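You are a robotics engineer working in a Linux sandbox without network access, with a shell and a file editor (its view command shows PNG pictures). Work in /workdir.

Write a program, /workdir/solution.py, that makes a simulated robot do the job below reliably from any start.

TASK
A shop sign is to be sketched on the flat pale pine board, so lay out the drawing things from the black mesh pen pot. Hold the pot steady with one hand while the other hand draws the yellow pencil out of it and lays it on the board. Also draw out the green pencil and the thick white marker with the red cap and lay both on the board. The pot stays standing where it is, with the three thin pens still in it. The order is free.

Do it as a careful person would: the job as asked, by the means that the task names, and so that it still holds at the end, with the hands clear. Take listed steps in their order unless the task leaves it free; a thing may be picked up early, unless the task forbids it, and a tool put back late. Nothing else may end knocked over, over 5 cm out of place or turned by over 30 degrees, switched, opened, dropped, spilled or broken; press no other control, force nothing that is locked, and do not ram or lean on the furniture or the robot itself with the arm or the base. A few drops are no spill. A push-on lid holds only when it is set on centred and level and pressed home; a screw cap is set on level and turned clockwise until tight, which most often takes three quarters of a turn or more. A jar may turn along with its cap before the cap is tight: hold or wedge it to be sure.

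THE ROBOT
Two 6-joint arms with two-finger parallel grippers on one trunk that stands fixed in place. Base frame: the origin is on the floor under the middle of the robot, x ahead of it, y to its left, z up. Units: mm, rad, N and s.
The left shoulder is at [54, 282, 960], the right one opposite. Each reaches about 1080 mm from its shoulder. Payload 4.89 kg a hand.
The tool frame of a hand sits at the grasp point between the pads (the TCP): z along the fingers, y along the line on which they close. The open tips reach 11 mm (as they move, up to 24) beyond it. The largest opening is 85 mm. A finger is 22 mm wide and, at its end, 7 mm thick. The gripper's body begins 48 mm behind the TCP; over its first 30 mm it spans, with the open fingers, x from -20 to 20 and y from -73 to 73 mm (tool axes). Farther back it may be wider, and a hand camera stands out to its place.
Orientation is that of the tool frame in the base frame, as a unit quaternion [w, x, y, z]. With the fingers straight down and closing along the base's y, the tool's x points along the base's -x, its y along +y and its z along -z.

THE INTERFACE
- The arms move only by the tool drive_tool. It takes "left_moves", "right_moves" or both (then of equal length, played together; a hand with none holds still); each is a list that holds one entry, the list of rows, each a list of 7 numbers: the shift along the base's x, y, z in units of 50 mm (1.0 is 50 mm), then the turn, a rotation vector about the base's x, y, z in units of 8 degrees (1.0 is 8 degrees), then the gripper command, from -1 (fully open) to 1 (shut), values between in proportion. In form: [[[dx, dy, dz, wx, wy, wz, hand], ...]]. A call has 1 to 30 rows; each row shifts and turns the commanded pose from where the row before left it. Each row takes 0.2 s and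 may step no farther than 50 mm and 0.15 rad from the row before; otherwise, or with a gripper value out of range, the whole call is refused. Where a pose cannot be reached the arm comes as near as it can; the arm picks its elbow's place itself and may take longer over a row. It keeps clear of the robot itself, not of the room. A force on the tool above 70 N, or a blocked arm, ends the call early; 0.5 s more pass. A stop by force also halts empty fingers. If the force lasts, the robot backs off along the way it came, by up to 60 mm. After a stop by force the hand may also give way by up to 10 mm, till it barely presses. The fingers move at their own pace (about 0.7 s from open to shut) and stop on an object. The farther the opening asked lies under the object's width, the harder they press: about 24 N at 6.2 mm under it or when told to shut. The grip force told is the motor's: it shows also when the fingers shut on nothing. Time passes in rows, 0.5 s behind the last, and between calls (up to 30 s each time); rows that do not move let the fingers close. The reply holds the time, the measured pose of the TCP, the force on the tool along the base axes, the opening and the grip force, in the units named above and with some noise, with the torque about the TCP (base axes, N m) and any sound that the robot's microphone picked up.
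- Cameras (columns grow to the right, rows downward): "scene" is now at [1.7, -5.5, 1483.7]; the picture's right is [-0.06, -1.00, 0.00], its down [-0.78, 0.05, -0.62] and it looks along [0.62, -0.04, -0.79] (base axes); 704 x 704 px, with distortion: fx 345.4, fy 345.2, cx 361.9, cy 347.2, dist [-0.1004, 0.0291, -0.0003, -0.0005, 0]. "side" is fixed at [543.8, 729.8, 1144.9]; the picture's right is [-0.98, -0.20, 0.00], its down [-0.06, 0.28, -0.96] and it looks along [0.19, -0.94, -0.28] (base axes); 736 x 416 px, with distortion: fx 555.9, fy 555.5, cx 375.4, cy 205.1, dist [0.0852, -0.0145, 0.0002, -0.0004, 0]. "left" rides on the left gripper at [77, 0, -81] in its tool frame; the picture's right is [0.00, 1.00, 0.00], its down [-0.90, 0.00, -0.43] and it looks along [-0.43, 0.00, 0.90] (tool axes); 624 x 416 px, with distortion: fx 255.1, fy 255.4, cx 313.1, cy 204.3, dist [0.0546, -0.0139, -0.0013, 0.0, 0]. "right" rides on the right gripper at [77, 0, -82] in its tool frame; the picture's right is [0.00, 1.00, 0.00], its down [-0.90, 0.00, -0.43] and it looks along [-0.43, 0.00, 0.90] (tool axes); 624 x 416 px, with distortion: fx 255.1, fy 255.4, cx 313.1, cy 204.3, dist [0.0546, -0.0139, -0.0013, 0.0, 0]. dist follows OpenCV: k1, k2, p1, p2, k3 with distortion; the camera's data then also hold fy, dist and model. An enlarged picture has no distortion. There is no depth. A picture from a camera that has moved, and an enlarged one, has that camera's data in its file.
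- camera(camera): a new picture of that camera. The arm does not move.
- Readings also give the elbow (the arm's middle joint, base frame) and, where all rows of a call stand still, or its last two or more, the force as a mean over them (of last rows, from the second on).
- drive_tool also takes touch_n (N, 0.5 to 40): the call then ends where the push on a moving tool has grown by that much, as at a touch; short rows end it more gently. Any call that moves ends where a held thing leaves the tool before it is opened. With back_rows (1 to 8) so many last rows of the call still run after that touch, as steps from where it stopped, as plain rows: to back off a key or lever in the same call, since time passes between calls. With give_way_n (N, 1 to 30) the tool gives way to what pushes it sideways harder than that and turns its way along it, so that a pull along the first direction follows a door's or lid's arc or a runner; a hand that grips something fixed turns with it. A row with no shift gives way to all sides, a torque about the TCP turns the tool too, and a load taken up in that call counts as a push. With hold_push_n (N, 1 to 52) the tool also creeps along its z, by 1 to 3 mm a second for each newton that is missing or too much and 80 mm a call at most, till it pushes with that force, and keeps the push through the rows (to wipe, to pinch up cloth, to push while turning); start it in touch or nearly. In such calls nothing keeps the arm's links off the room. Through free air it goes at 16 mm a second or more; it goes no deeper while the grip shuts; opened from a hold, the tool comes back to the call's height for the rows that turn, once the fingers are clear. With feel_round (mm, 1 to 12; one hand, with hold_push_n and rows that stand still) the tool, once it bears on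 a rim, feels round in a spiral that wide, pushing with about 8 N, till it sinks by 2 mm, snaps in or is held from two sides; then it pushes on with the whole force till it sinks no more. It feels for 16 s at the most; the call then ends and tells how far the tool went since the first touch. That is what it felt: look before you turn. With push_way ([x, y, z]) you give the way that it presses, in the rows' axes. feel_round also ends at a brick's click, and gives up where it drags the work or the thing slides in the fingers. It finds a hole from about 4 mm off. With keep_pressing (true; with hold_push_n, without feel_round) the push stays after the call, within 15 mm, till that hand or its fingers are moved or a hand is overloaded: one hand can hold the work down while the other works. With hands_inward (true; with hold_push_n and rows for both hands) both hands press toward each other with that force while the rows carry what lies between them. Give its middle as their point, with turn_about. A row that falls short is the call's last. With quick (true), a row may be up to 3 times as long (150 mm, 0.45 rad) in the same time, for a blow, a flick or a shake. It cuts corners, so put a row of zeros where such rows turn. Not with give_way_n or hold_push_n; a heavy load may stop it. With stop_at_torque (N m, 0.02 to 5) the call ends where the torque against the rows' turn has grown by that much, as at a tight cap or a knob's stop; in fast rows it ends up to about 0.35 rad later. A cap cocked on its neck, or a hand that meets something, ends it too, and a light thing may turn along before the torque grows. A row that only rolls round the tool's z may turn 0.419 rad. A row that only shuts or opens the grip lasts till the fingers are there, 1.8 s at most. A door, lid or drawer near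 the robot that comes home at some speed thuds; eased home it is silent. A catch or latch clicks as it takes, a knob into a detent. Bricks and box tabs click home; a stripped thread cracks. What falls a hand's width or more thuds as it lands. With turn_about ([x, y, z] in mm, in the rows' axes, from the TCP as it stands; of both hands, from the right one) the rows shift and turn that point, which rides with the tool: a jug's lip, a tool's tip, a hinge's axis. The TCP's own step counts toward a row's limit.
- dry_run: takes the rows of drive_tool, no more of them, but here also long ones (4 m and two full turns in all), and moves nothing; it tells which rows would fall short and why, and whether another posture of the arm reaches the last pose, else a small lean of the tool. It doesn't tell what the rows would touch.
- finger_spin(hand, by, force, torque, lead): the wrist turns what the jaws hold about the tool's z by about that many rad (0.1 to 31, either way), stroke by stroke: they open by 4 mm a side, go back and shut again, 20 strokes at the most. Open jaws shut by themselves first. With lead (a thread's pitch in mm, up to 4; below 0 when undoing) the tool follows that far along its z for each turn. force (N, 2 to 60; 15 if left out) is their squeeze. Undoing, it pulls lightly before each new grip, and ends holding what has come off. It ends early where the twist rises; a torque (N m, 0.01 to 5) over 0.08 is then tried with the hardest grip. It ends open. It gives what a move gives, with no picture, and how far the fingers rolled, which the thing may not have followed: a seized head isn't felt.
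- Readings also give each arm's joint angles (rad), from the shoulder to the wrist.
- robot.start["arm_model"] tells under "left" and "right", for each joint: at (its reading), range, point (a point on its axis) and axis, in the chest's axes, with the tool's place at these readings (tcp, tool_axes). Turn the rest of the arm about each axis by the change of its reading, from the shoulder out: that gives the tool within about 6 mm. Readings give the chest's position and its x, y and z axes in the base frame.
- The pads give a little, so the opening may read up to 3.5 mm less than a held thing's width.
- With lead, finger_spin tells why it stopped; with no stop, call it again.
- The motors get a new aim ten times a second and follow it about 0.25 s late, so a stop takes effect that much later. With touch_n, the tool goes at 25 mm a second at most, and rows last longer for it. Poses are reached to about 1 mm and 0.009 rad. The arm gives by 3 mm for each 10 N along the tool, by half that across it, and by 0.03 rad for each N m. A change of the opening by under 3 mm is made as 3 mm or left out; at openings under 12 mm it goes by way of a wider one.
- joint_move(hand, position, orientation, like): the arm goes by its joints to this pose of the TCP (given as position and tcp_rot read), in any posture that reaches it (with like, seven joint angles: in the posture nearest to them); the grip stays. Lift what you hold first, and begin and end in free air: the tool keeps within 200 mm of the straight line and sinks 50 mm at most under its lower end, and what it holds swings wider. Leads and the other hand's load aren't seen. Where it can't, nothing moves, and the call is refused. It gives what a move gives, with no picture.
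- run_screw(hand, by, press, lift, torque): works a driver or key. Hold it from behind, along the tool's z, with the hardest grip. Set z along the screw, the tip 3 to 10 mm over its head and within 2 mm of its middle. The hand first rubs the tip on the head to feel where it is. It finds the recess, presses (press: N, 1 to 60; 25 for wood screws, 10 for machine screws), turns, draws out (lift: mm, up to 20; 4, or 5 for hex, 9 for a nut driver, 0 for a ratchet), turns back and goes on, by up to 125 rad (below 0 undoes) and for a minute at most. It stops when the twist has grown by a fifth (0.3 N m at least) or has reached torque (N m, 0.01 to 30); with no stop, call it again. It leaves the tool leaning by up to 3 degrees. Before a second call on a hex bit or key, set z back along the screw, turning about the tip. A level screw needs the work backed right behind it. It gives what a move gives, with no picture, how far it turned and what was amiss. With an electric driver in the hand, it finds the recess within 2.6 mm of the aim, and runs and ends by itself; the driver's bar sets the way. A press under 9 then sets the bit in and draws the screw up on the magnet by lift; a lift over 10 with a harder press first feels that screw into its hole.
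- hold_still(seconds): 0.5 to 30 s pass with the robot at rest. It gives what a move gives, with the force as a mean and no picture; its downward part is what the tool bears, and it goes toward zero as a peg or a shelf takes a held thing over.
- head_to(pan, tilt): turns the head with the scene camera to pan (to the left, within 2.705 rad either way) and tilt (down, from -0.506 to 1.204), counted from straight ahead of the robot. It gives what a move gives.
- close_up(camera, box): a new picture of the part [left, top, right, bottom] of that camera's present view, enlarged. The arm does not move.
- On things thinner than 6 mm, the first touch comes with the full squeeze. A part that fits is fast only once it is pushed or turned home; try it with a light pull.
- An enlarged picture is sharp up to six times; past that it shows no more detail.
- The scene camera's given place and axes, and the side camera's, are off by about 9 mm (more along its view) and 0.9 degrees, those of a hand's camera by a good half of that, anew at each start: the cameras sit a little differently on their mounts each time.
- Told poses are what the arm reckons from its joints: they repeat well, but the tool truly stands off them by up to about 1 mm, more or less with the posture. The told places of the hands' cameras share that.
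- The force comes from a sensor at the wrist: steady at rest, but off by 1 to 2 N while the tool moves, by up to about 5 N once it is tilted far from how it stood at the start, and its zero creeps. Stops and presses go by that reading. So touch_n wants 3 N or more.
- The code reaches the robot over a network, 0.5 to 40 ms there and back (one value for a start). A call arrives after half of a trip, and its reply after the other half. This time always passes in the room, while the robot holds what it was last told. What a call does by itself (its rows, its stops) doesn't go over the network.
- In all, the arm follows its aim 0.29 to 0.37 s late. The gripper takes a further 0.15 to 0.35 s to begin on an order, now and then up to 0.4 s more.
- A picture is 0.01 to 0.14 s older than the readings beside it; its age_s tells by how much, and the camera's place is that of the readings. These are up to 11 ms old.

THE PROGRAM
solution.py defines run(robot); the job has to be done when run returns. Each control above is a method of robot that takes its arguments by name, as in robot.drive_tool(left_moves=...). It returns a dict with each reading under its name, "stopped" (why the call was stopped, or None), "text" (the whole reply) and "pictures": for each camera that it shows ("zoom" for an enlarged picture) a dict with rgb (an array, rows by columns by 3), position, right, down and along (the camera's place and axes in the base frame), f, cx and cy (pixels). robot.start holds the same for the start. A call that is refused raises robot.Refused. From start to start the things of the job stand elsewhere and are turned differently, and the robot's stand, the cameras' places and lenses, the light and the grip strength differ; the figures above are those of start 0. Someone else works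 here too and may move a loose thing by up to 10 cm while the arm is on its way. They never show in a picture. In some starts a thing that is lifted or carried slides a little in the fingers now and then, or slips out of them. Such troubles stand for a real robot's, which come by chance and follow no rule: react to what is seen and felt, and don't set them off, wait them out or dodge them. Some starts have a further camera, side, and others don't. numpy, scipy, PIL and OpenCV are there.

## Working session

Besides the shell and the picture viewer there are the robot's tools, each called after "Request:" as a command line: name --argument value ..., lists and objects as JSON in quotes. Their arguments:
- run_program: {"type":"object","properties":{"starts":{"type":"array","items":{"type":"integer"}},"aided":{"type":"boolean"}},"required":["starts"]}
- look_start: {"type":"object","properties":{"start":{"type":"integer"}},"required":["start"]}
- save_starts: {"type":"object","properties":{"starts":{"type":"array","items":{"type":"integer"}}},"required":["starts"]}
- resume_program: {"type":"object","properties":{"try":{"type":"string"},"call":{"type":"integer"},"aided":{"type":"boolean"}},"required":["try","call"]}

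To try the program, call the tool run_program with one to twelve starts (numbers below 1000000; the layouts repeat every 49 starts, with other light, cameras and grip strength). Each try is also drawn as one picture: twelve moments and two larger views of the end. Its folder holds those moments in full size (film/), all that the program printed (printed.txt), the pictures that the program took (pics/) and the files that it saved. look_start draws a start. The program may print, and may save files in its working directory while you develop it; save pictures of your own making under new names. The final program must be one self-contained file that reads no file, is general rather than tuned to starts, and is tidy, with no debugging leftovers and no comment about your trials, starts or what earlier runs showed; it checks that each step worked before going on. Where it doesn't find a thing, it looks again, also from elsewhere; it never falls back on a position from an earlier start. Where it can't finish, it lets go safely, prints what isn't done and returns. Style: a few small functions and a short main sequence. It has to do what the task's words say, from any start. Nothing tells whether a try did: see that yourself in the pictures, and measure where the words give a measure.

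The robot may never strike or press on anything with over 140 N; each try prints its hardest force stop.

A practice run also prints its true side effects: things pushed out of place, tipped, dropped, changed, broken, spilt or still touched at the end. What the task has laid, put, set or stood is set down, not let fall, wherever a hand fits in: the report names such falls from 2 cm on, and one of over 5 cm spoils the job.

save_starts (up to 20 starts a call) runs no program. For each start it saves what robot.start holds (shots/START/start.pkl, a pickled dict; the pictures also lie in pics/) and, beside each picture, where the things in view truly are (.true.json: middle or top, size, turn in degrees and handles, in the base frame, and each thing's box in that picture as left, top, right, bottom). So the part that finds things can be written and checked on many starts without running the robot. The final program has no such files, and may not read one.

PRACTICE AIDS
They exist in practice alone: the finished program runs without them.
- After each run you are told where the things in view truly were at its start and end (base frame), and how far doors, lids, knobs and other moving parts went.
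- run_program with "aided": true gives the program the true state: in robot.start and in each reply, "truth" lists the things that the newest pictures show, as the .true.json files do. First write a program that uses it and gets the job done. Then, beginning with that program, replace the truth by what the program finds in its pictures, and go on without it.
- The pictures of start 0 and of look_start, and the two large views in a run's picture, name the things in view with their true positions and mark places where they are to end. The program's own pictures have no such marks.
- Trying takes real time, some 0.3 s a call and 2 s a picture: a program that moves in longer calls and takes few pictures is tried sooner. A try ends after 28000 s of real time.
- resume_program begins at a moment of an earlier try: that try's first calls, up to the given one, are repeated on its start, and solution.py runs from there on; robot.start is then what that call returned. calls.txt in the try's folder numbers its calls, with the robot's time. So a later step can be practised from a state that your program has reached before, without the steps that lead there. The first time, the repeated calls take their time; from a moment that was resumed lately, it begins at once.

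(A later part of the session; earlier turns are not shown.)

```bash
cd /workdir && cat solution.py | head -420
```

```text
"""Lay the two pencils and the marker from the pen pot on the pine board.

The program looks, plans one transfer, carries it out and looks again, until all three lie on the board.
Lengths are in mm in the base frame. A thing is a straight stick, given by its ends: foot (point or cap), then top.
"""
from collections import namedtuple
from dataclasses import dataclass, field, replace
from itertools import product

import cv2
import numpy as np
from scipy import ndimage
from scipy.spatial import distance
from scipy.spatial.transform import Rotation

Pose = namedtuple("Pose", "p R")
Grasp = namedtuple("Grasp", "hand pose opening lift worth")
Kind = namedtuple("Kind", "length radius grips bands")

UP = np.array([0.0, 0.0, 1.0])
TABLE_Z, TABLE_DEPTH, WALL_GAP = 735.0, 350.0, 20.0
POT_RADIUS, POT_HEIGHT, POT_FLOOR = 40.0, 98.0, 3.0
BOARD_SIZE = np.array([260.0, 200.0, 20.0])
RIM_Z, BOARD_Z = TABLE_Z + POT_HEIGHT, TABLE_Z + BOARD_SIZE[2]

# grips: depths under the top at which to grasp; bands: colour, from and to (from the foot), weight.
ERASER, CLICKER = ("pink", 165, 170, 4), ("metal", 135, 141, 3)
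KINDS = {"red pen": Kind(142, 5.0, (), [("red", 60, 128, 12), CLICKER]),
         "blue pen": Kind(142, 5.0, (), [("blue", 55, 128, 12), CLICKER]),
         "black pen": Kind(142, 5.0, (), [("black", 104, 128, 8), ("black", 50, 90, 3), CLICKER]),
         "green pencil": Kind(172, 4.0, (22, 30, 38), [("green", 25, 148, 14), ERASER]),
         "yellow pencil": Kind(172, 4.0, (22, 30, 38), [("yellow", 25, 148, 14), ERASER]),
         "marker": Kind(135, 9.0, (6, 9, 12, 19), [("red", 8, 42, 4), ("white", 56, 120, 10), ("red", 130, 134, 8)])}
WANTED = ("green pencil", "yellow pencil", "marker")

# The right arm's measures; the left arm is its mirror image.
MIRROR = {"right": np.array([1.0, 1.0, 1.0]), "left": np.array([1.0, -1.0, 1.0])}
ARM_BASE = np.array([60.0, -420.0, 960.0])
UPPER, FORE, OFFSET, WRIST, TOOL = 425.0, 392.0, 134.0, 100.0, 242.0
ELBOW_MARGIN, ARM_MARGIN = 52.0, 6.0
LIMITS = np.array([[-1.2, -1.2, 0.16, 0.3, 0.3, -2.98], [1.6, 1.9, 2.75, 4.5, 2.4, 2.98]])
PARK, LOOKOUT = np.array([450.0, -460.0, 1050.0]), np.array([520.0, -130.0, 1180.0])
CAMERA, CAMERA_TILT = np.array([77.0, 0.0, -81.0]), 25.5
NEAR_BOX, WIDE_BOX, AHEAD_BOX = [155, 100, 471, 310], [78, 52, 546, 364], [78, 0, 546, 312]
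OPEN, STANDOFF, HOLD_STANDOFF, ABOVE = 85.0, 60.0, 85.0, 150.0
FAINT_FIT, PLAIN_FIT, LYING_FIT = 0.1, 0.2, 0.14
MOST_ROUNDS, MOST_FAILURES = 20, 5


class Failed(Exception):
    """A step did not work, so the room has to be looked at afresh."""


class Slipped(Failed):
    """A thing has left the fingers; that casts no doubt on what was seen or planned."""


@dataclass
class Room:
    """What is known of the table. The board is (x, y, heading).

    keep_out widens the pot while it is known roughly. Where no ordinary grasp is left, leeway lets the fingers
    brush that far past loose things and grip that much nearer their tips."""
    back: float = None
    pot: np.ndarray = None
    board: np.ndarray = None
    easel: np.ndarray = None
    keep_out: float = 0.0
    leeway: float = 0.0
    things: dict = field(default_factory=dict)
    arms: dict = field(default_factory=dict)
    tried: list = field(default_factory=list)

    def without(self, name):
        return replace(self, things={other: ends for other, ends in self.things.items() if other != name})

    def in_pot(self, name):
        ends = self.things.get(name)
        return ends is not None and ends[1, 2] > RIM_Z

    def on_board(self, name):
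        return name in self.things and not self.in_pot(name) and overhang(self.board, self.things[name]).max() < -3


# Geometry and the arm

def unit(v):
    return v / np.linalg.norm(v, axis=-1, keepdims=True)


def dot(a, b):
    return np.sum(a * b, axis=-1)


def level(heading):
    return np.stack([np.cos(heading), np.sin(heading), 0 * heading], -1)


def grid(*axes):
    return np.stack(np.meshgrid(*axes, indexing="ij"), -1).reshape(-1, len(axes))


def frame(first, second):
    second = unit(second - dot(second, first)[..., None] * first)
    return np.stack(np.broadcast_arrays(first, second, np.cross(first, second)), -1)


def tool_axes(heading, pitch):
    """The tool's axes with the fingers pointing along heading and down by pitch (degrees), closing level."""
    heading, pitch = np.broadcast_arrays(np.radians(heading), np.radians(pitch))
    z = level(heading) * np.cos(pitch)[..., None] - UP * np.sin(pitch)[..., None]
    y = level(heading + np.pi / 2)
    return np.stack([np.cross(y, z), y, z], -1)


def moved(pose, shift=0.0, ahead=0.0):
    return Pose(pose.p + shift + ahead * pose.R[..., 2], pose.R)


def to_base(pose, points):
    return pose.p[..., None, :] + points @ np.swapaxes(pose.R, -1, -2)


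def to_tool(pose, points):
    return (points - pose.p) @ pose.R


def parked(hand):
    return Pose(PARK * MIRROR[hand], tool_axes(0, 90))


def line_distance(points, ends):
    way = ends[1] - ends[0]
    share = np.clip((points - ends[0]) @ way / (way @ way), 0, 1)
    return np.linalg.norm(points - ends[0] - share[..., None] * way, axis=-1)


def board_axes(heading):
    return np.stack([level(heading), level(heading + np.pi / 2)], -2)


def overhang(board, points):
    """How far points lie beyond the board's ends and sides; negative inside."""
    return np.abs((points[..., :2] - board[:2]) @ board_axes(board[2])[:, :2].T) - BOARD_SIZE[:2] / 2


def joints_for(hand, pose, slack=0.0):
    """Joint angles for tool poses, elbow up; NaN where out of reach."""
    m = MIRROR[hand]
    x, z = pose.R[..., 0] * m, pose.R[..., 2] * m
    c = pose.p * m - TOOL * z - ARM_BASE
    with np.errstate(invalid="ignore"):
        q1 = np.arctan2(c[..., 1], c[..., 0]) - np.arcsin(OFFSET / np.hypot(c[..., 0], c[..., 1]))
        e, n = level(q1), level(q1 + np.pi / 2)
        tip = np.arctan2(dot(z, e), -z[..., 2])
        r, h = dot(c, e) - WRIST * np.cos(tip), c[..., 2] - WRIST * np.sin(tip)
        bend = (r * r + h * h - UPPER ** 2 - FORE ** 2) / (2 * UPPER * FORE)
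        q3 = np.arccos(np.minimum(bend, 1))
        q2 = np.arctan2(r, h) - np.arctan2(FORE * np.sin(q3), UPPER + FORE * np.cos(q3))
        x0 = -np.cos(tip)[..., None] * e - np.sin(tip)[..., None] * UP
        q6 = np.arctan2(dot(x, np.cross(z, x0)), dot(x, x0))
        q = np.stack([q1, q2, q3, q2 + q3 + tip, np.arccos(dot(z, n)), q6], -1)
    return np.where(np.all((q > LIMITS[0] - slack) & (q < LIMITS[1] + slack), -1, keepdims=True), q, np.nan)


def pose_at(hand, q):
    """The tool's pose at these joint angles, and the chain of points from the elbow to the gripper."""
    q1, q2, q3, q4, q5, q6 = np.moveaxis(q[..., None], -2, 0)
    e, n, m = level(q1[..., 0]), level(q1[..., 0] + np.pi / 2), MIRROR[hand]
    ray = lambda angle: np.sin(angle) * e + np.cos(angle) * UP
    across = ray(q2 + q3 - q4 + np.pi / 2)
    z = np.cos(q5) * n + np.sin(q5) * ray(q2 + q3 - q4 + np.pi)
    x = -np.cos(q6) * across - np.sin(q6) * np.cross(z, across)
    elbow = ARM_BASE + UPPER * ray(q2)
    wrist = elbow + FORE * ray(q2 + q3)
    centre = wrist + OFFSET * n + WRIST * across
    chain = np.stack([elbow + 138 * n, elbow, wrist, wrist + OFFSET * n, centre, centre + 110 * z], -2)
    return Pose((centre + TOOL * z) * m, np.stack([x * m, np.cross(z * m, x * m), z * m], -1)), chain * m


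def joint_path(hand, start, goal, count):
    return pose_at(hand, np.linspace(joints_for(hand, start, slack=0.3), joints_for(hand, goal), count))[0]


def tip_reach(opening):
    """How far the fingertips reach beyond the TCP."""
    return np.sqrt(57.0 ** 2 - (opening / 2 - 5.7) ** 2) - 32.7


def pad_depth(R, opening):
    """How far the lowest corner of the pads lies under the TCP."""
    corners = grid([-8.0, 8.0], [-opening / 2 - 6.5, opening / 2 + 6.5], [tip_reach(opening) - 3])
    return (-R[..., 2, :] @ corners.T).max(-1) + 3


def gripper_balls(opening):
    """The gripper and its camera as balls (x, y, z, radius) in the tool frame."""
    side, tip = opening / 2, tip_reach(opening)
    link = np.linspace([side + 22, tip - 47], [54 + side / 5, -64 - side / 2], 4)
    knuckle = np.linspace([side + 7, tip - 45], [12, -72], 3)
    half = [(x, side + 3.5, tip - z, 3.5) for x in (-7.5, 0, 7.5) for z in (3.5, 10, 17, 25, 33)]
    half += [(0, side + 6, tip - z, 7) for z in (12, 22, 32)]
    half += [(x, y, z, 9) for x in (-7, 7) for y, z in link] + [(x, y, z, 8) for x in (-10, 10) for y, z in knuckle]
    half += [(0, 10, -63, 15), (0, 22, -82, 21), (-47, 6, -92, 13), (-19, 12, -115, 17), (19, 12, -115, 17)]
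    body = [(0, 0, -135, 41), (0, 0, -170, 41), (-45, 0, -110, 19), (82, 0, -100, 21), (55, 0, -117, 11)]
    return np.vstack([half, np.multiply(half, [1, -1, 1, 1]), body])


def arm_balls(hand, pose, opening, held=None, slack=0.0):
    """Centres and radii of balls that cover forearm, wrist, gripper and what it holds."""
    chain = pose_at(hand, joints_for(hand, pose, slack))[1]
    spots = [(0, 0, 64), *[(1, t, 64) for t in np.linspace(0, 0.8, 5)], (2, 0, 74), (2, 0.6, 48), (2, 1.1, 48),
             (3, 0.5, 48), (3, 1.1, 48), (4, -0.15, 48), (4, 0.3, 43)]
    arm = np.stack([chain[..., i, :] * (1 - t) + chain[..., i + 1, :] * t for i, t, _ in spots], -2)
    tool = gripper_balls(opening)
    if held is not None:
        tool = np.vstack([tool, np.c_[np.linspace(*held, 12), np.full(12, 9.0)]])
    return np.concatenate([arm, to_base(pose, tool[:, :3])], -2), np.r_[[r for _, _, r in spots], tool[:, 3]]


# Finding things in pictures: models are laid over the picture and shifted until they fit best

def project(view, points):
    d = points - view["position"]
    depth = np.maximum(d @ view["along"], 1.0)
    x, y = d @ view["right"] / depth, d @ view["down"] / depth
    k1, k2 = view.get("dist", (0, 0))[:2]
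    r2 = np.minimum(x * x + y * y, 3.0)
    scale = view["f"] * (1 + k1 * r2 + k2 * r2 * r2)
    return view["cx"] + x * scale, view["cy"] + y * scale


def sample(view, image, points, beyond=0.0):
    return ndimage.map_coordinates(image, project(view, points)[::-1], order=1, cval=beyond)


def pixels(view, size, near):
    return size * view["f"] / np.linalg.norm(near - view["position"])


def blur(view, image, size, near):
    return cv2.GaussianBlur(image.astype(np.float32), (0, 0), max(pixels(view, size, near), 0.5))


def light(view):
    return np.log(view["rgb"].max(-1) + 25.0)


def contrast(view, image, edge, step):
    """How much the image rises across edge points in the direction of step, from -1 to 1."""
    rise = sample(view, image, edge + step, np.nan) - sample(view, image, edge - step, np.nan)
    return np.nan_to_num(np.tanh(1.5 * rise))


def refine(score, start, spread, rounds=10, count=150):
    """Climb from start to the nearby best of score; returns the place and its score."""
    random, best = np.random.default_rng(0), np.array(start, float)
    for step in range(rounds):
        tries = best + random.normal(size=(count, len(best))) * spread * 0.75 ** step
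        best = tries[np.argsort(score(tries))[-count // 15:]].mean(0)
    return best, score(best[None])[0]


def mount_error(views):
    """Shift and roll of a hand's camera on its mount, from where the open fingertips appear."""
    outline = np.array([((x, 42.5, 11), (0, -0.6, 0.8)) for x in np.linspace(-6, 6, 7)]
                       + [((-11, 42.5, z), (-0.5, -0.85, 0)) for z in np.linspace(-8, 6, 7)]
                       + [((10, y, 10), (0.8, 0, 0.6)) for y in np.linspace(43.2, 47, 5)])
    edge, out = np.concatenate([outline, outline * [1, -1, 1]]).transpose(1, 0, 2)
    images = [blur(view, light(view), 0.4, view["tool"].p) for view in views]

    def score(errors, gap=0.6):
        seen = edge - errors[:, None, :3] - np.cross(errors[:, None, 3:] * [-0.55, 0, 0.83], edge - [0, 0, 11])
        return np.mean([contrast(view, image, to_base(view["tool"], seen), gap * out @ view["tool"].R.T)
                        for view, image in zip(views, images)], axis=(0, 2))
    across, along = np.arange(-17, 17.1, 1.4), np.arange(-36, 36.1, 3.0)
    tries = grid(across, across, along) @ np.c_[frame(unit(11 * UP - CAMERA), np.array([0, 1, 0])).T[::-1], np.zeros(3)]
    return refine(score, tries[np.argmax(score(tries, 1.2))], np.array([1.2, 0.7, 1.2, 0.008]))[0]


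def corrected(view, error):
    p, R = view["tool"]
    turn, pivot = Rotation.from_rotvec(R @ (error[3] * np.array([-0.55, 0, 0.83]))), p + 11 * R[:, 2]
    axes = {key: turn.apply(view[key]) for key in ("right", "down", "along")}
    return dict(view, position=pivot + turn.apply(view["position"] - pivot) + R @ error[:3], **axes)


def find_back_edge(views, near):
    """The x beyond near at which the table's top gives way to the dark wall."""
    tries = np.arange(near[0], 1300.0)
    edge = grid(tries, near[1] + np.arange(-300, 301, 15.0), [TABLE_Z]).reshape(len(tries), -1, 3)
    fall = sum(contrast(view, blur(view, np.log(view["rgb"][..., 1] + 25.0), 1.5, near), edge, [-6, 0, 0]).mean(-1)
               for view in views)
    return tries[np.argmax(ndimage.gaussian_filter1d(fall, 3))]


def pot_score(view, near, gap):
    """A function that tells how well pots at given places fit the dark foot and rim in a view from above."""
    image = blur(view, light(view), gap / 2, near)
    foot, rim = np.radians(np.arange(-90, 91, 10)), np.radians(np.arange(70, 291, 12.2))
    heights = np.r_[1.0 + 3 * np.sin(foot) ** 4, POT_HEIGHT - 2.5 * np.sin(rim) ** 2]

    def score(places):
        ray = unit(view["position"] - places - 45 * UP)[:, None]
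        out = level(np.arctan2(ray[..., 1], ray[..., 0]) + np.r_[foot, rim])
        edge = places[:, None] + POT_RADIUS * out + heights[:, None] * UP
        return contrast(view, image, edge, gap * unit(np.cross(np.cross(UP, out), ray))).mean(-1)
    return score


def spot_pot(view, middle):
    tries = middle + grid(np.arange(-175, 176, 4.0), np.arange(-500, 501, 4.0), [0.0])
    scores = pot_score(view, middle, 4)(tries)
    return tries[np.argmax(scores)], scores.max()


def find_pot(views, near):
    """The pot's place, its worst fit in any view, and the views shifted so that they agree on it."""
    tries = near + grid(np.arange(-75, 76, 2.5), np.arange(-55, 56, 2.5), [0.0])
    pot = tries[np.argmax(sum(pot_score(view, near, 2.5)(tries) for view in views))]
    planes = np.array([[view["right"], view["down"]] for view in views])
    shifts, fits = zip(*[refine(lambda shift, score=pot_score(view, pot, 1.0): score(pot + shift @ plane), (0, 0), 2.5)
                         for view, plane in zip(views, planes)])
    trust = np.array([1.0, 0.3])
    mean = np.linalg.lstsq(np.vstack(planes * trust[:, None])[:, :2], np.hstack(shifts * trust), rcond=None)[0]
    views = [dict(view, position=view["position"] + (plane[:, :2] @ mean - shift) @ plane)
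             for view, plane, shift in zip(views, planes, shifts)]
    return pot + np.r_[mean, 0], min(fits), views


def pot_again(view, pot, side):
    """The pot's place shifted along side to where a near view shows its flanks, and the fit."""
    image, ray = blur(view, light(view), 0.5, pot), view["position"] - pot
    turn, height = grid([-1, 1], np.linspace(3, POT_HEIGHT - 2, 24)).T
    out = level(np.arctan2(ray[1], ray[0]) + turn * np.arccos(POT_RADIUS / np.hypot(*ray[:2])))
    tries = pot + np.arange(-7, 7.1, 0.25)[:, None] * unit(side * [1, 1, 0])
    fits = contrast(view, image, tries[:, None] + (POT_RADIUS - 1.5) * out + height[:, None] * UP, 2.2 * out)
    fits = np.sort(fits.reshape(len(tries), 2, -1).mean(-1)) @ [0.75, 0.25]
    return tries[np.argmax(fits)], fits.max()


def board_edges(view, near, gap):
    """A function that tells, for boards at given places, how well the view shows each of their four pale sides."""
    near = np.r_[near[:2], BOARD_Z]
    pale = cv2.blur(np.log(view["rgb"] + 20.0) @ [-2, 2, 2], (3, 3))
    image = blur(view, ndimage.grey_opening(pale, 2 * round(pixels(view, 12, near)) + 1), gap / 2, near)
    outs = np.repeat([[1, 0], [-1, 0], [0, 1], [0, -1]], 8, axis=0)
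    edges = (outs + np.tile(np.linspace(-0.85, 0.85, 8), 4)[:, None] * outs[:, ::-1]) * BOARD_SIZE[:2] / 2

    def fits(places):
        axes = board_axes(places[:, 2])
        out, top = outs @ axes, np.insert(places[:, None, :2], 2, BOARD_Z, axis=2) + edges @ axes
        facing = dot(view["position"] - top, out)[..., None] > 0
        return contrast(view, image, top - facing * BOARD_SIZE[2] * UP, -gap * out).reshape(-1, 4, 8).mean(-1)
    return fits


def find_board(view, near, span):
    def score(gap):
        fits = board_edges(view, near, gap)
        return lambda places: np.sort(fits(places)) @ [0.625, 0.125, 0.125, 0.125]
    tries = grid(*[np.arange(c - s, c + s, 14.0) for c, s in zip(near, span)], np.radians(np.arange(0, 180, 10)))
    fine = score(6)
    return max((refine(fine, start, np.array([7, 7, 0.06])) for start in tries[np.argsort(-score(14)(tries))[:8]]),
               key=lambda found: found[1])


def board_in_place(view, board):
    """How well an end and a side of the board, seen past the shut fingers, fit its known place."""
    fits = board_edges(dict(view, rgb=view["rgb"][:270]), board, 6)
    return fits(board + grid(*[np.arange(-9, 9.1, 3)] * 2, [-0.04, 0, 0.04])).reshape(-1, 2, 2).max(-1).min(-1).max()


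def colour_map(view, colour):
    """How much of the colour each pixel has, from 0 to 1."""
    r, g, b = np.moveaxis(cv2.GaussianBlur(view["rgb"].astype(np.float32), (0, 0), 0.7), -1, 0)
    most, least = np.max([r, g, b], 0), np.min([r, g, b], 0)
    tests = {"green": [((g - np.maximum(r, b)) / (g + 20), 0.0, 0.2)],
             "blue": [((b - np.maximum(r, g)) / (b + 20), 0.08, 0.3)],
             "yellow": [((np.minimum(r, g) - b) / (most + 20), 0.3, 0.55)],
             "red": [((r - g - b) / (r + 120), 0.1, 0.45)],
             "pink": [(g / (r + 1), 0.42, 0.52), (g / (r + 1), 0.85, 0.75), (b / (g + 1), 0.68, 0.8), (r, 60, 110)],
             "white": [(least / (most + 1), 0.55, 0.8), (least, 45, 80)],
             "black": [(most, 80, 40)],
             "metal": [(g, 30, 130)]}
    return np.prod([np.clip((value - none) / (full - none), 0, 1) for value, none, full in tests[colour]], 0)


def ridge_map(view, colour, radius, near):
    """Where the view has a stripe of the colour about as wide as a stick of this radius; metal shows as a thin glint."""
    shown = colour_map(view, colour)
    if colour == "metal":
        return blur(view, ndimage.white_tophat(shown, 2 * round(pixels(view, 3.5, near)) + 1) / 0.65, 0.9, near)
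    inner, outer = [cv2.blur(shown, (2 * round(pixels(view, k * radius, near)) + 1,) * 2) for k in (1.05, 3)]
    return blur(view, np.maximum(inner - outer, 0) / 0.65, 0.7, near)


def band_points(ends, band):
    return ends[..., :1, :] + np.linspace(*band[1:])[:, None] * unit(ends[..., 1:, :] - ends[..., :1, :])


def stick_score(views, radius, bands, near):
    """A function that tells how well sticks with given ends lie on the stripes of their colours."""
    maps = [(view, ridge_map(view, band[0], radius, near), band) for view in views for band in bands]
    return lambda ends: np.concatenate([sample(view, ridge, band_points(ends, band))
                                        for view, ridge, band in maps], -1).mean(-1)


def find_standing(views, kind, pot, others):
    """The ends of a thing that stands in the pot apart from the others, and how plainly its body shows there.

    A place is the foot's x and y, then the same at the rim. The best one in each sector of the rim is refined,
    and in doubt an upright one wins over a slanting one."""
    near = pot + POT_HEIGHT * UP
    score = stick_score(views, kind.radius, kind.bands, near)

    def stick(places):
        line = pot + np.insert(places.reshape(-1, 2, 2), 2, [POT_FLOOR, POT_HEIGHT], axis=2)
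        return band_points(line, (None, 0, kind.length, 2))
```

View /workdir/pics/end.png

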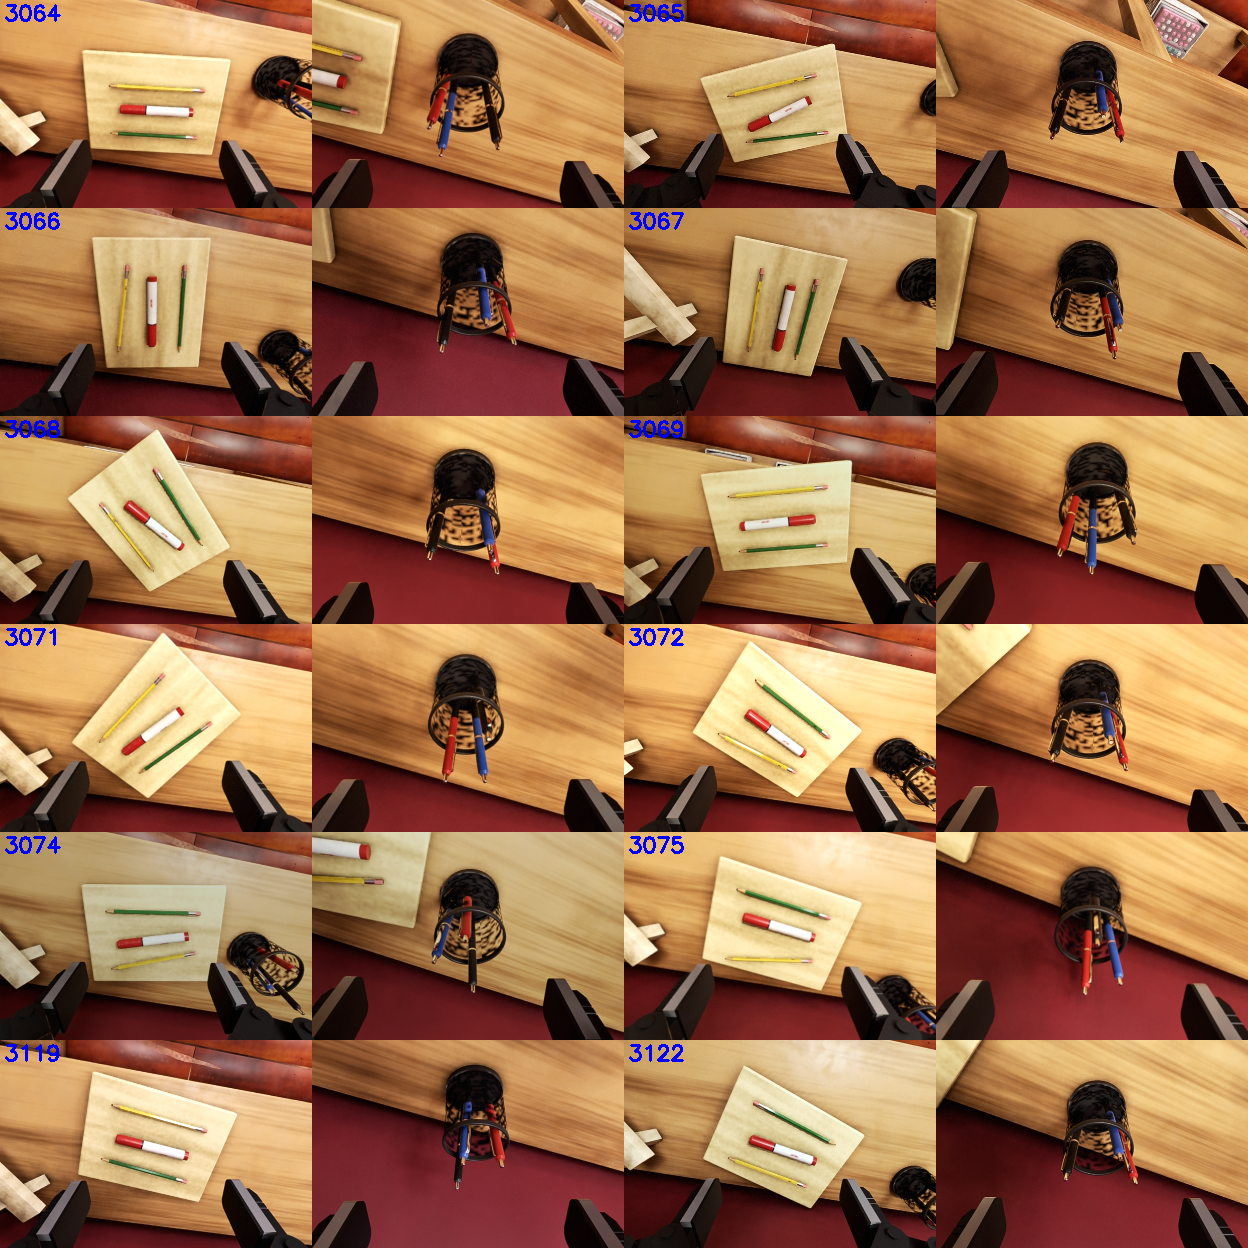

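```bash
cd /workdir && sed -n 420,760p solution.py
```

```text
    def fit(places):
        ends, from_middle = stick(places), np.linalg.norm(places.reshape(-1, 2, 2), axis=-1)
        overlaps = [10 - np.linalg.norm(ends[:, 1] - top, axis=1) for _, top in others]
        overlaps += list(from_middle.T + kind.radius - 37)
        slant = np.linalg.norm(places[:, 2:] - places[:, :2], axis=1)
        return score(ends) - 0.02 * np.maximum(overlaps, 0).sum(0) - 0.0015 * np.maximum(slant - 20, 0)
    disc = lambda step: [xy for xy in grid(*[np.arange(-36, 37, step)] * 2) if np.hypot(*xy) < 38 - kind.radius]
    tries = np.array([[*foot, *rim] for rim in sorted(disc(3.0), key=lambda xy: np.arctan2(*xy)) for foot in disc(9.0)])
    found = [refine(fit, part[np.argmax(fit(part))], np.array([4, 4, 1.5, 1.5])) for part in np.array_split(tries, 8)]
    ends = stick(max(found, key=lambda pair: pair[1])[0])[0]
    return ends, stick_score(views, kind.radius, [max(kind.bands, key=lambda band: band[3])], near)(ends)


def resting(board, kind, places):
    """The ends of things that lie on the board or the table with their middles and headings at places."""
    line = places[:, None] + np.c_[[-0.5, 0, 0.5]] * kind.length * level(places[:, 2])[:, None]
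    on = overhang(board, line).max(-1) < 0
    line[..., 2] = np.where(on | on[:, 1:2], BOARD_Z, TABLE_Z) + kind.radius
    return line[:, ::2]


def find_lying(view, name, room, near, span):
    """The ends of a thing that lies on the table within span of near, not on another, and how well they fit."""
    kind, near, front = KINDS[name], np.r_[near[:2], BOARD_Z], room.back - TABLE_DEPTH
    colour, first, last, _ = kind.bands[0]
    maps = [ridge_map(view, colour, kind.radius, near)]
    maps += [1 / 3 + 2 / 3 * blur(view, colour_map(view, band[0]), 1.5, near) for band in kind.bands[1:]]

    def fit(places):
        ends = resting(room.board, kind, places)
        fits = [sample(view, shown, band_points(ends, band)).mean(-1) for band, shown in zip(kind.bands, maps)]
        fits += [line_distance(places * [1, 1, 0], other * [1, 1, 0]) > 8 for other in room.without(name).things.values()]
        return np.prod(fits, 0) * (places[:, 0] > front + 8)
    spots = grid(np.arange(front - 10, room.back + 10, 2.0), near[1] + np.arange(-span, span, 2.0), [0.0])
    shown = sample(view, maps[0], resting(room.board, kind, spots).mean(1)) * (np.abs(spots[:, 0] - near[0]) < span)
    spots, headings = spots[np.argsort(-shown)[:2400:2]], np.radians(np.arange(0, 360, 4))
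    tries = (spots[:, None] + (kind.length - first - last) / 2 * level(headings) + headings[:, None] * UP).reshape(-1, 3)
    best, value = refine(fit, tries[np.argmax(fit(tries))], np.array([4, 4, 0.04]))
    return resting(room.board, kind, best[None])[0], value


def find_again(view, kind, ends, side, hidden):
    """The thing's ends shifted along side to where a near view shows it beyond its hidden length, and the fit."""
    bands = [(colour, max(first, hidden), last, weight) for colour, first, last, weight in kind.bands if last > hidden]
    score = stick_score([view], kind.radius, bands, ends[1])
    fit = lambda shifts: score(ends + shifts[..., None] * side)
    tries = grid(*[np.arange(-9, 9.1, 1.0)] * 2)
    best, value = refine(fit, tries[np.argmax(fit(tries))], np.ones(2), rounds=5)
    return ends + best[:, None] * side, value


# Planning

def outside(*gaps):
    """Distance from a block, given how far a point lies beyond each of its faces."""
    gaps = np.stack(np.broadcast_arrays(*gaps))
    return np.linalg.norm(np.maximum(gaps, 0), axis=0) + np.minimum(gaps.max(0), 0)


def clearance(room, hand, pose, opening, held=None, slack=0.0):
    """For each pose, the least gap to table, wall, trunk, board, easel, pot, things and other arm; -1000 out of reach."""
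    centres, radii = arm_balls(hand, pose, opening, held, slack)
    x, y, z = np.moveaxis(centres, -1, 0)
    from_easel = np.hypot(x - room.easel[0], np.maximum(y - room.easel[1], 0))
    gaps = [outside(room.back - TABLE_DEPTH - x, z - TABLE_Z),
            room.back + WALL_GAP - x - np.clip(z - 1080, 0, 70),
            outside(x - 240, z - 960),
            outside(*np.moveaxis(overhang(room.board, centres), -1, 0), z - BOARD_Z),
            outside(from_easel - 200 + 0.35 * (z - TABLE_Z), z - 1150)]
    if room.pot is not None:
        gaps.append(outside(np.hypot(x - room.pot[0], y - room.pot[1]) - POT_RADIUS, z - RIM_Z) - room.keep_out)
    for name, (foot, top) in room.things.items():
        gaps.append(line_distance(centres, [foot, top - 3 * unit(top - foot)]) - KINDS[name].radius + room.leeway)
    for other in room.arms.keys() - {hand}:
        others, sizes = room.arms[other]
        sizes = sizes + np.r_[ELBOW_MARGIN, np.full(len(sizes) - 1, ARM_MARGIN)]
        gaps.append((distance.cdist(np.nan_to_num(centres).reshape(-1, 3), others) - sizes).min(-1).reshape(x.shape))
    return np.nan_to_num((np.min(gaps, 0) - radii).min(-1), nan=-1000)


def route(room, hand, start, goal, opening, held=None):
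    """The stops of a roomy way from start to goal that keeps what is held over the table, or None if all touch something."""
    vias = [[[], [moved(pose, max(1030 - pose.p[2], 50) * UP)], [moved(pose, [-120, 0, 70])]] for pose in (start, goal)]
    ways = [[start, *vias[0][i], *middle, *vias[1][j], goal] for middle in ([], [parked(hand)])
            for i, j in sorted(grid(range(3), range(3)), key=lambda pair: sum(pair ** 2))]
    at_ends = min(clearance(room, hand, pose, opening, held, slack=0.3) for pose in (start, goal))
    gaps = []
    for way in ways:
        paths = [joint_path(hand, a, b, 24) for a, b in zip(way, way[1:])]
        gaps.append(min(clearance(room, hand, path, opening, held, slack=0.3).min() for path in paths))
        if held is not None:
            over_table = min(to_base(path, held).mean(1)[:, 0].min() for path in paths) - room.back + TABLE_DEPTH
            gaps[-1] = min(gaps[-1], 12 + max(over_table, 0) / 6)
        if gaps[-1] > min(at_ends - 1, 25):
            break
    return ways[np.argmax(gaps)][1:] if max(gaps) > max(min(at_ends - 3, 2), -500) else None


def view_pose(room, hand, target, heading, elevation, away, opening, held):
    """The free pose nearest to the wanted one from which the hand's camera faces the target, or None."""
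    turn, lower, farther = grid(np.arange(-60, 61, 5.0), [0, 8, 16, 24], [0, 40, 80]).T
    R = tool_axes(heading + turn, elevation - lower + CAMERA_TILT)
    p = target - (away + farther)[:, None] * tool_axes(heading + turn, elevation - lower)[..., 2] - R @ CAMERA
    cost = np.abs(turn) + lower + farther / 8 + 1000 * (clearance(room, hand, Pose(p, R), opening, held) < 22)
    return Pose(p[np.argmin(cost)], R[np.argmin(cost)]) if cost.min() < 1000 else None


def standing_grasps(room, name):
    """Slanting grasps near the top of a thing in the pot: poses, opening, the lift that frees it, and their worth.

    The shallowest ones use only the fingertips, which pays where a neighbour stands close."""
    (foot, top), kind = room.things[name], KINDS[name]
    heading, pitch, depth = grid(np.arange(-110, 111, 20 / kind.radius), np.arange(14, 63, 4.0), kind.grips).T
    axis, z = unit(top - foot), tool_axes(heading, pitch)[..., 2]
    y, shallow = unit(np.cross(axis, z)), np.maximum(12 - depth, 0)
    behind = np.minimum(15 + shallow / 2 + room.leeway, 19)
    pose = Pose(top - depth[:, None] * axis - behind[:, None] * z, np.stack([np.cross(y, z), y, z], -1))
    rise = max([RIM_Z] + [ends[1, 2] for ends in room.without(name).things.values()]) + 22 - foot[2]
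    slant = axis / axis[2] - UP
    lift = rise * (UP + slant * (1 - 0.16 / max(np.linalg.norm(slant), 0.16)))
    worth = 0.08 * depth - 0.3 * shallow - 0.04 * np.abs(np.degrees(np.arcsin(-z @ axis)) - 35)
    return pose, min(2 * kind.radius + 13, 28.0), lift, worth


def lying_grasps(room, name):
    """The same for grasps from above on a lying thing. Rolled far round a thin one, the fingers would close over it."""
    (foot, top), kind = room.things[name], KINDS[name]
    rolls = np.linspace(-1, 1, 5) * kind.radius * (1.5 + 0.4 * min(room.leeway, 4))
    way, share, lean, roll = grid([-1, 1], np.linspace(0.15, 0.85, 7), np.arange(-36, 37, 12.0), rolls).T
    axis, at = unit(top - foot), foot + share[:, None] * (top - foot)
    R = tool_axes(np.degrees(np.arctan2(way * axis[1], way * axis[0])), 90 + lean)
    R = Rotation.from_rotvec(np.radians(roll)[:, None] * axis).as_matrix() @ R
    floor = np.where(overhang(room.board, at).max(-1) < 12, BOARD_Z, TABLE_Z)
    height = np.maximum(floor + 0.5, at[:, 2] - 10) + pad_depth(R, 2 * kind.radius + 4)
    pose = Pose(at + R[..., 2] * ((height - at[:, 2]) / R[:, 2, 2])[:, None], R)
    return pose, 2 * kind.radius + 16, 80 * UP, -0.05 * np.abs(lean) - 0.2 * np.abs(roll) - 8 * np.abs(share - 0.5)


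def grasps(room, hand, name):
    """Grasps on the thing that are in reach and touch nothing else, the best first."""
    pose, opening, lift, worth = (standing_grasps if room.in_pot(name) else lying_grasps)(room, name)
    last = pose if room.in_pot(name) else moved(pose, 6 * UP)
    stages = [(moved(last, ahead=-back), opening) for back in (0, 10, 20, 32, 45, STANDOFF)]
    stages += [(last, 2 * KINDS[name].radius - 3), (moved(pose, lift), opening)]
    bend = joints_for(hand, pose)[:, 2]
    gap = np.where(np.isnan(bend), -1000, 12.0)
    for (p, R), width in stages:
        free = gap > -2
        gap[free] = np.minimum(gap[free], clearance(room.without(name), hand, Pose(p[free], R[free]), width))
    worth = worth + 2.5 * np.minimum(gap, 5) + 0.3 * gap + 4 * np.minimum(bend, 0.6)
    worth -= 6 * sum(np.exp(-8 * np.sum((pose.R - R) ** 2, (1, 2))) for R in room.tried)
    return [Grasp(hand, Pose(pose.p[i], pose.R[i]), opening, lift, worth[i]) for i in np.argsort(-worth) if gap[i] > -2]


def lay_poses(room, hand, name, held):
    """Poses that lay the held thing along the board, foot first and clear of what lies there, the best first."""
    radius, top, rest = KINDS[name].radius, unit(held[1] - held[0]), room.without(name)
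    way, skew, across, roll = grid([0, 180], [0, -8, 8, -16, 16], np.arange(-56, 57, 14.0), [0, -12, 12, -24, 24]).T
    flat = level(room.board[2] + np.radians(way + skew))
    sideways = np.cross(UP, flat) * np.cos(np.radians(roll))[:, None] + UP * np.sin(np.radians(roll))[:, None]
    R = frame(unit(flat + 0.055 * UP), sideways) @ frame(top, np.array([0, -np.sign(top[0]), 0])).T
    p = np.r_[room.board[:2], 0] + across[:, None] * board_axes(room.board[2])[1] - R @ held.mean(0)
    p[:, 2] = BOARD_Z + np.maximum(pad_depth(R, 2 * radius + 12) + 1.5, radius - (R[:, 2] @ held.T).min(-1))
    ends = to_base(Pose(p, R), held)
    spacing = np.min([np.full(len(p), 45.0)] + [line_distance(np.linspace(ends[:, 0], ends[:, 1], 9), other).min(0)
                                                for other in rest.things.values()], 0)
    gap = np.min([clearance(rest, hand, Pose(p + up * UP, R), 2 * radius + 12) for up in (10, 70, ABOVE)], 0)
    fit = (gap > 8) & (spacing > 24) & (overhang(room.board, ends).max((-1, -2)) < -20)
    slot = 0 if name == "marker" else 56
    cost = np.abs(np.abs(across) - slot) / 4 + (np.abs(skew) + np.abs(roll) - spacing) / 2 - np.minimum(gap, 11)
    return [Pose(p[i], R[i]) for i in np.argsort(cost) if fit[i]]


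def plan_lay(room, hand, name, start, held):
    """The best lay pose to which there is a way from start, or None."""
    for pose in lay_poses(room, hand, name, held)[:24:3]:
        if route(room.without(name), hand, start, moved(pose, ABOVE * UP), 2 * KINDS[name].radius, held):
            return pose


def plan_grasp(room, hands, name):
    """The best grasp by one of these hands with which the thing can also be laid, or None."""
    for grasp in sorted((g for hand in hands for g in grasps(room, hand, name)[:120:3]), key=lambda g: -g.worth):
        start, top = moved(grasp.pose, ahead=-STANDOFF), moved(grasp.pose, grasp.lift)
        if (plan_lay(room, grasp.hand, name, top, to_tool(grasp.pose, room.things[name]))
                and route(room, grasp.hand, parked(grasp.hand), start, grasp.opening)):
            return grasp


def plan_hold(room, name):
    """The left hand's grip round the pot and the best grasp that it leaves the right hand, or None for both."""
    options = []
    for heading, pitch in grid(np.arange(-90, 21, 10.0), [15, 20, 26]):
        hold = Pose(room.pot + (110 - 1.77 * pitch) * UP - 5 * level(np.radians(heading)), tool_axes(heading, pitch))
        way_in = [moved(hold, ahead=-back) for back in np.linspace(0, HOLD_STANDOFF, 5)]
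        gap = min(clearance(replace(room, pot=None), "left", pose, OPEN) for pose in way_in)
        busy = replace(room, arms={"left": arm_balls("left", hold, 2 * POT_RADIUS)})
        for grasp in grasps(busy, "right", name)[:1] if gap > 2 else []:
            options.append((grasp.worth + min(gap, 7) - abs(heading + 50) / 30 - abs(pitch - 20) / 10, way_in, busy))
    for _, way_in, busy in sorted(options, key=lambda option: -option[0])[:12]:
        if route(room, "left", parked("left"), way_in[-1], OPEN) and (grasp := plan_grasp(busy, ["right"], name)):
            return way_in[0], grasp
    return None, None


def carried(pose, ends, new_ends):
    """The pose that brings a thing gripped at ends to new_ends with the least turn."""
    turn = Rotation.align_vectors(new_ends[1] - new_ends[0], ends[1] - ends[0])[0].as_matrix()
    return Pose(new_ends[0] + turn @ (pose.p - ends[0]), turn @ pose.R)


def lean_gap(room, grasp, ends, places):
    """The least clearance while the grasp moves a thing from ends through places, lets go and backs off."""
    poses = [carried(grasp.pose, ends, place) for place in places]
    poses += [moved(poses[-1], ahead=-back) for back in (10, 20, 40, STANDOFF)]
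    path = Pose(*map(np.array, zip(*poses)))
    return min(clearance(room, grasp.hand, path, opening).min() for opening in (grasp.opening, 0.0))


def plan_lean(room, name):
    """A grasp by the left hand and the places through which it leans the thing, inside the pot, toward the right arm.

    It is left either nearly upright or with its foot against the far wall, for between these it would topple."""
    ends, kind, rest, options = room.things[name], KINDS[name], room.without(name), []
    toward = np.arctan2(*(ARM_BASE - room.pot)[1::-1])
    upright = room.pot + np.outer([0, kind.length], UP) + POT_FLOOR * UP
    for turn, foot_out in grid(np.radians(np.arange(-60, 61, 5.0)), [20, -32]):
        out = level(toward + turn)
        foot = upright[0] + foot_out * out
        leaning = foot + np.outer([0, kind.length], unit(room.pot + (36 - kind.radius) * out + POT_HEIGHT * UP - foot))
        spacing = min([16.0] + [line_distance(np.linspace(*leaning, 30), other).min() for other in rest.things.values()])
        for grasp in grasps(replace(room, things={**room.things, name: leaning}), "right", name)[:1]:
            options.append((grasp.worth + spacing + foot_out / 20, leaning))
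    found = grasps(room, "left", name)[:300:3]
    for _, leaning in sorted(options, key=lambda option: -option[0])[:10] if found else []:
        places = np.concatenate([np.linspace(ends, upright, 3), np.linspace(upright, leaning, 5)[1:]]) + 25 * UP
        places = [*places, leaning + 12 * UP, leaning]
        gaps = [min(lean_gap(rest, grasp, ends, places), 9) for grasp in found]
        if max(gaps) > 4:
            return found[np.argmax(gaps)], places
    return None, None


# Moving

class Job:
    """The robot with its last readings, and all that has been learnt and done so far."""

    def __init__(self, robot):
        self.robot, self.state, self.room = robot, robot.start, Room()
        self.opening, self.held = dict.fromkeys(MIRROR, OPEN), dict.fromkeys(MIRROR)
        self.finger_views, self.mount, self.head_shift = {hand: [] for hand in MIRROR}, {}, np.zeros(3)
        self.laid, self.failures = set(), 0

    def pose(self, hand):
        turn = Rotation.from_quat(np.roll(self.state[hand + "_tcp_rot"], -1))
        return Pose(np.array(self.state[hand + "_position"]), turn.as_matrix())

    def gap(self, hand):
        return self.state[hand + "_finger_gap"]

    def to_do(self):
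        return [name for name in WANTED if not (name in self.laid and self.room.on_board(name))]

    def doubts(self, fit, least):
        """Whether a check's fit is too poor; the bar sinks when a fresh look has only led back to it."""
        return fit < least - 0.15 * self.failures


def drive(job, hand, steps, **guards):
    """Play the steps with one hand; returns why it was stopped, if it was."""
    rows = np.c_[np.vstack([steps, np.zeros(6)]), np.full(len(steps) + 1, 1 - 2 * job.opening[hand] / OPEN)]
    for first in range(0, len(rows), 30):
        job.state = job.robot.drive_tool(**{hand + "_moves": [rows[first:first + 30].tolist()]}, **guards)
        if job.state["stopped"]:
            break
    job.room.arms[hand] = arm_balls(hand, job.pose(hand), job.opening[hand], slack=1.0)
    if job.held[hand] is not None and (job.gap(hand) < 3 or "left the tool" in (job.state["stopped"] or "")):
        job.held[hand] = None
        raise Slipped(f"the thing slipped out of the {hand} hand")
    return job.state["stopped"]


def steps_along(path):
    turns = Rotation.from_matrix(path.R[1:] @ np.swapaxes(path.R[:-1], 1, 2)).as_rotvec()
    return np.c_[np.diff(path.p, axis=0) / 50, turns / np.radians(8)]


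def expect_at(job, hand, goal):
    if np.linalg.norm(job.pose(hand).p - goal.p) > 5:
        raise Failed(f"the {hand} hand did not get where it was sent")


def swing(job, hand, goal):
    """Move the hand by evenly turning joints."""
    start = job.pose(hand)
    count = 40 * np.linalg.norm(steps_along(joint_path(hand, start, goal, 41)).reshape(-1, 3), axis=1).max() / 0.85
    drive(job, hand, steps_along(joint_path(hand, start, goal, int(count) + 2)))
    expect_at(job, hand, goal)


def glide(job, hand, goal, pace=20.0, **guards):
    """Move the hand in a straight line, by at most pace mm a row."""
    whole = steps_along(Pose(*map(np.array, zip(job.pose(hand), goal))))
    count = int(max(np.linalg.norm(whole[0, :3]) * 50 / pace, np.linalg.norm(whole[0, 3:]) * 2)) + 1
    return drive(job, hand, np.repeat(whole / count, count, 0), **guards)


def travel(job, room, hand, goal):
    stops = route(room, hand, job.pose(hand), goal, job.opening[hand], job.held[hand])
    if stops is None:
        raise Failed(f"the {hand} arm has no free way")
    for stop in stops:
        swing(job, hand, stop)


def set_fingers(job, hand, opening):
    job.opening[hand], job.held[hand] = opening, None
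    drive(job, hand, np.zeros((4, 6)))


def park(job, room, hand):
    travel(job, room, hand, parked(hand))
    if job.opening[hand] < OPEN:
        set_fingers(job, hand, OPEN)


def withdraw(job, hand):
    """Set down what the hand still holds, let go, back off along the fingers and park."""
    if job.room.back is None:
        swing(job, hand, parked(hand))
    if np.linalg.norm(job.pose(hand).p - parked(hand).p) < 10:
        return
    if job.held[hand] is not None:
        glide(job, hand, moved(job.pose(hand), (TABLE_Z - job.pose(hand).p[2]) * UP), 5.0, touch_n=4)
    set_fingers(job, hand, min(job.gap(hand) + 12, OPEN))
    if job.pose(hand).p[2] < 950:
        glide(job, hand, moved(job.pose(hand), ahead=-HOLD_STANDOFF), 10.0)
    park(job, replace(job.room, keep_out=40.0), hand)
```

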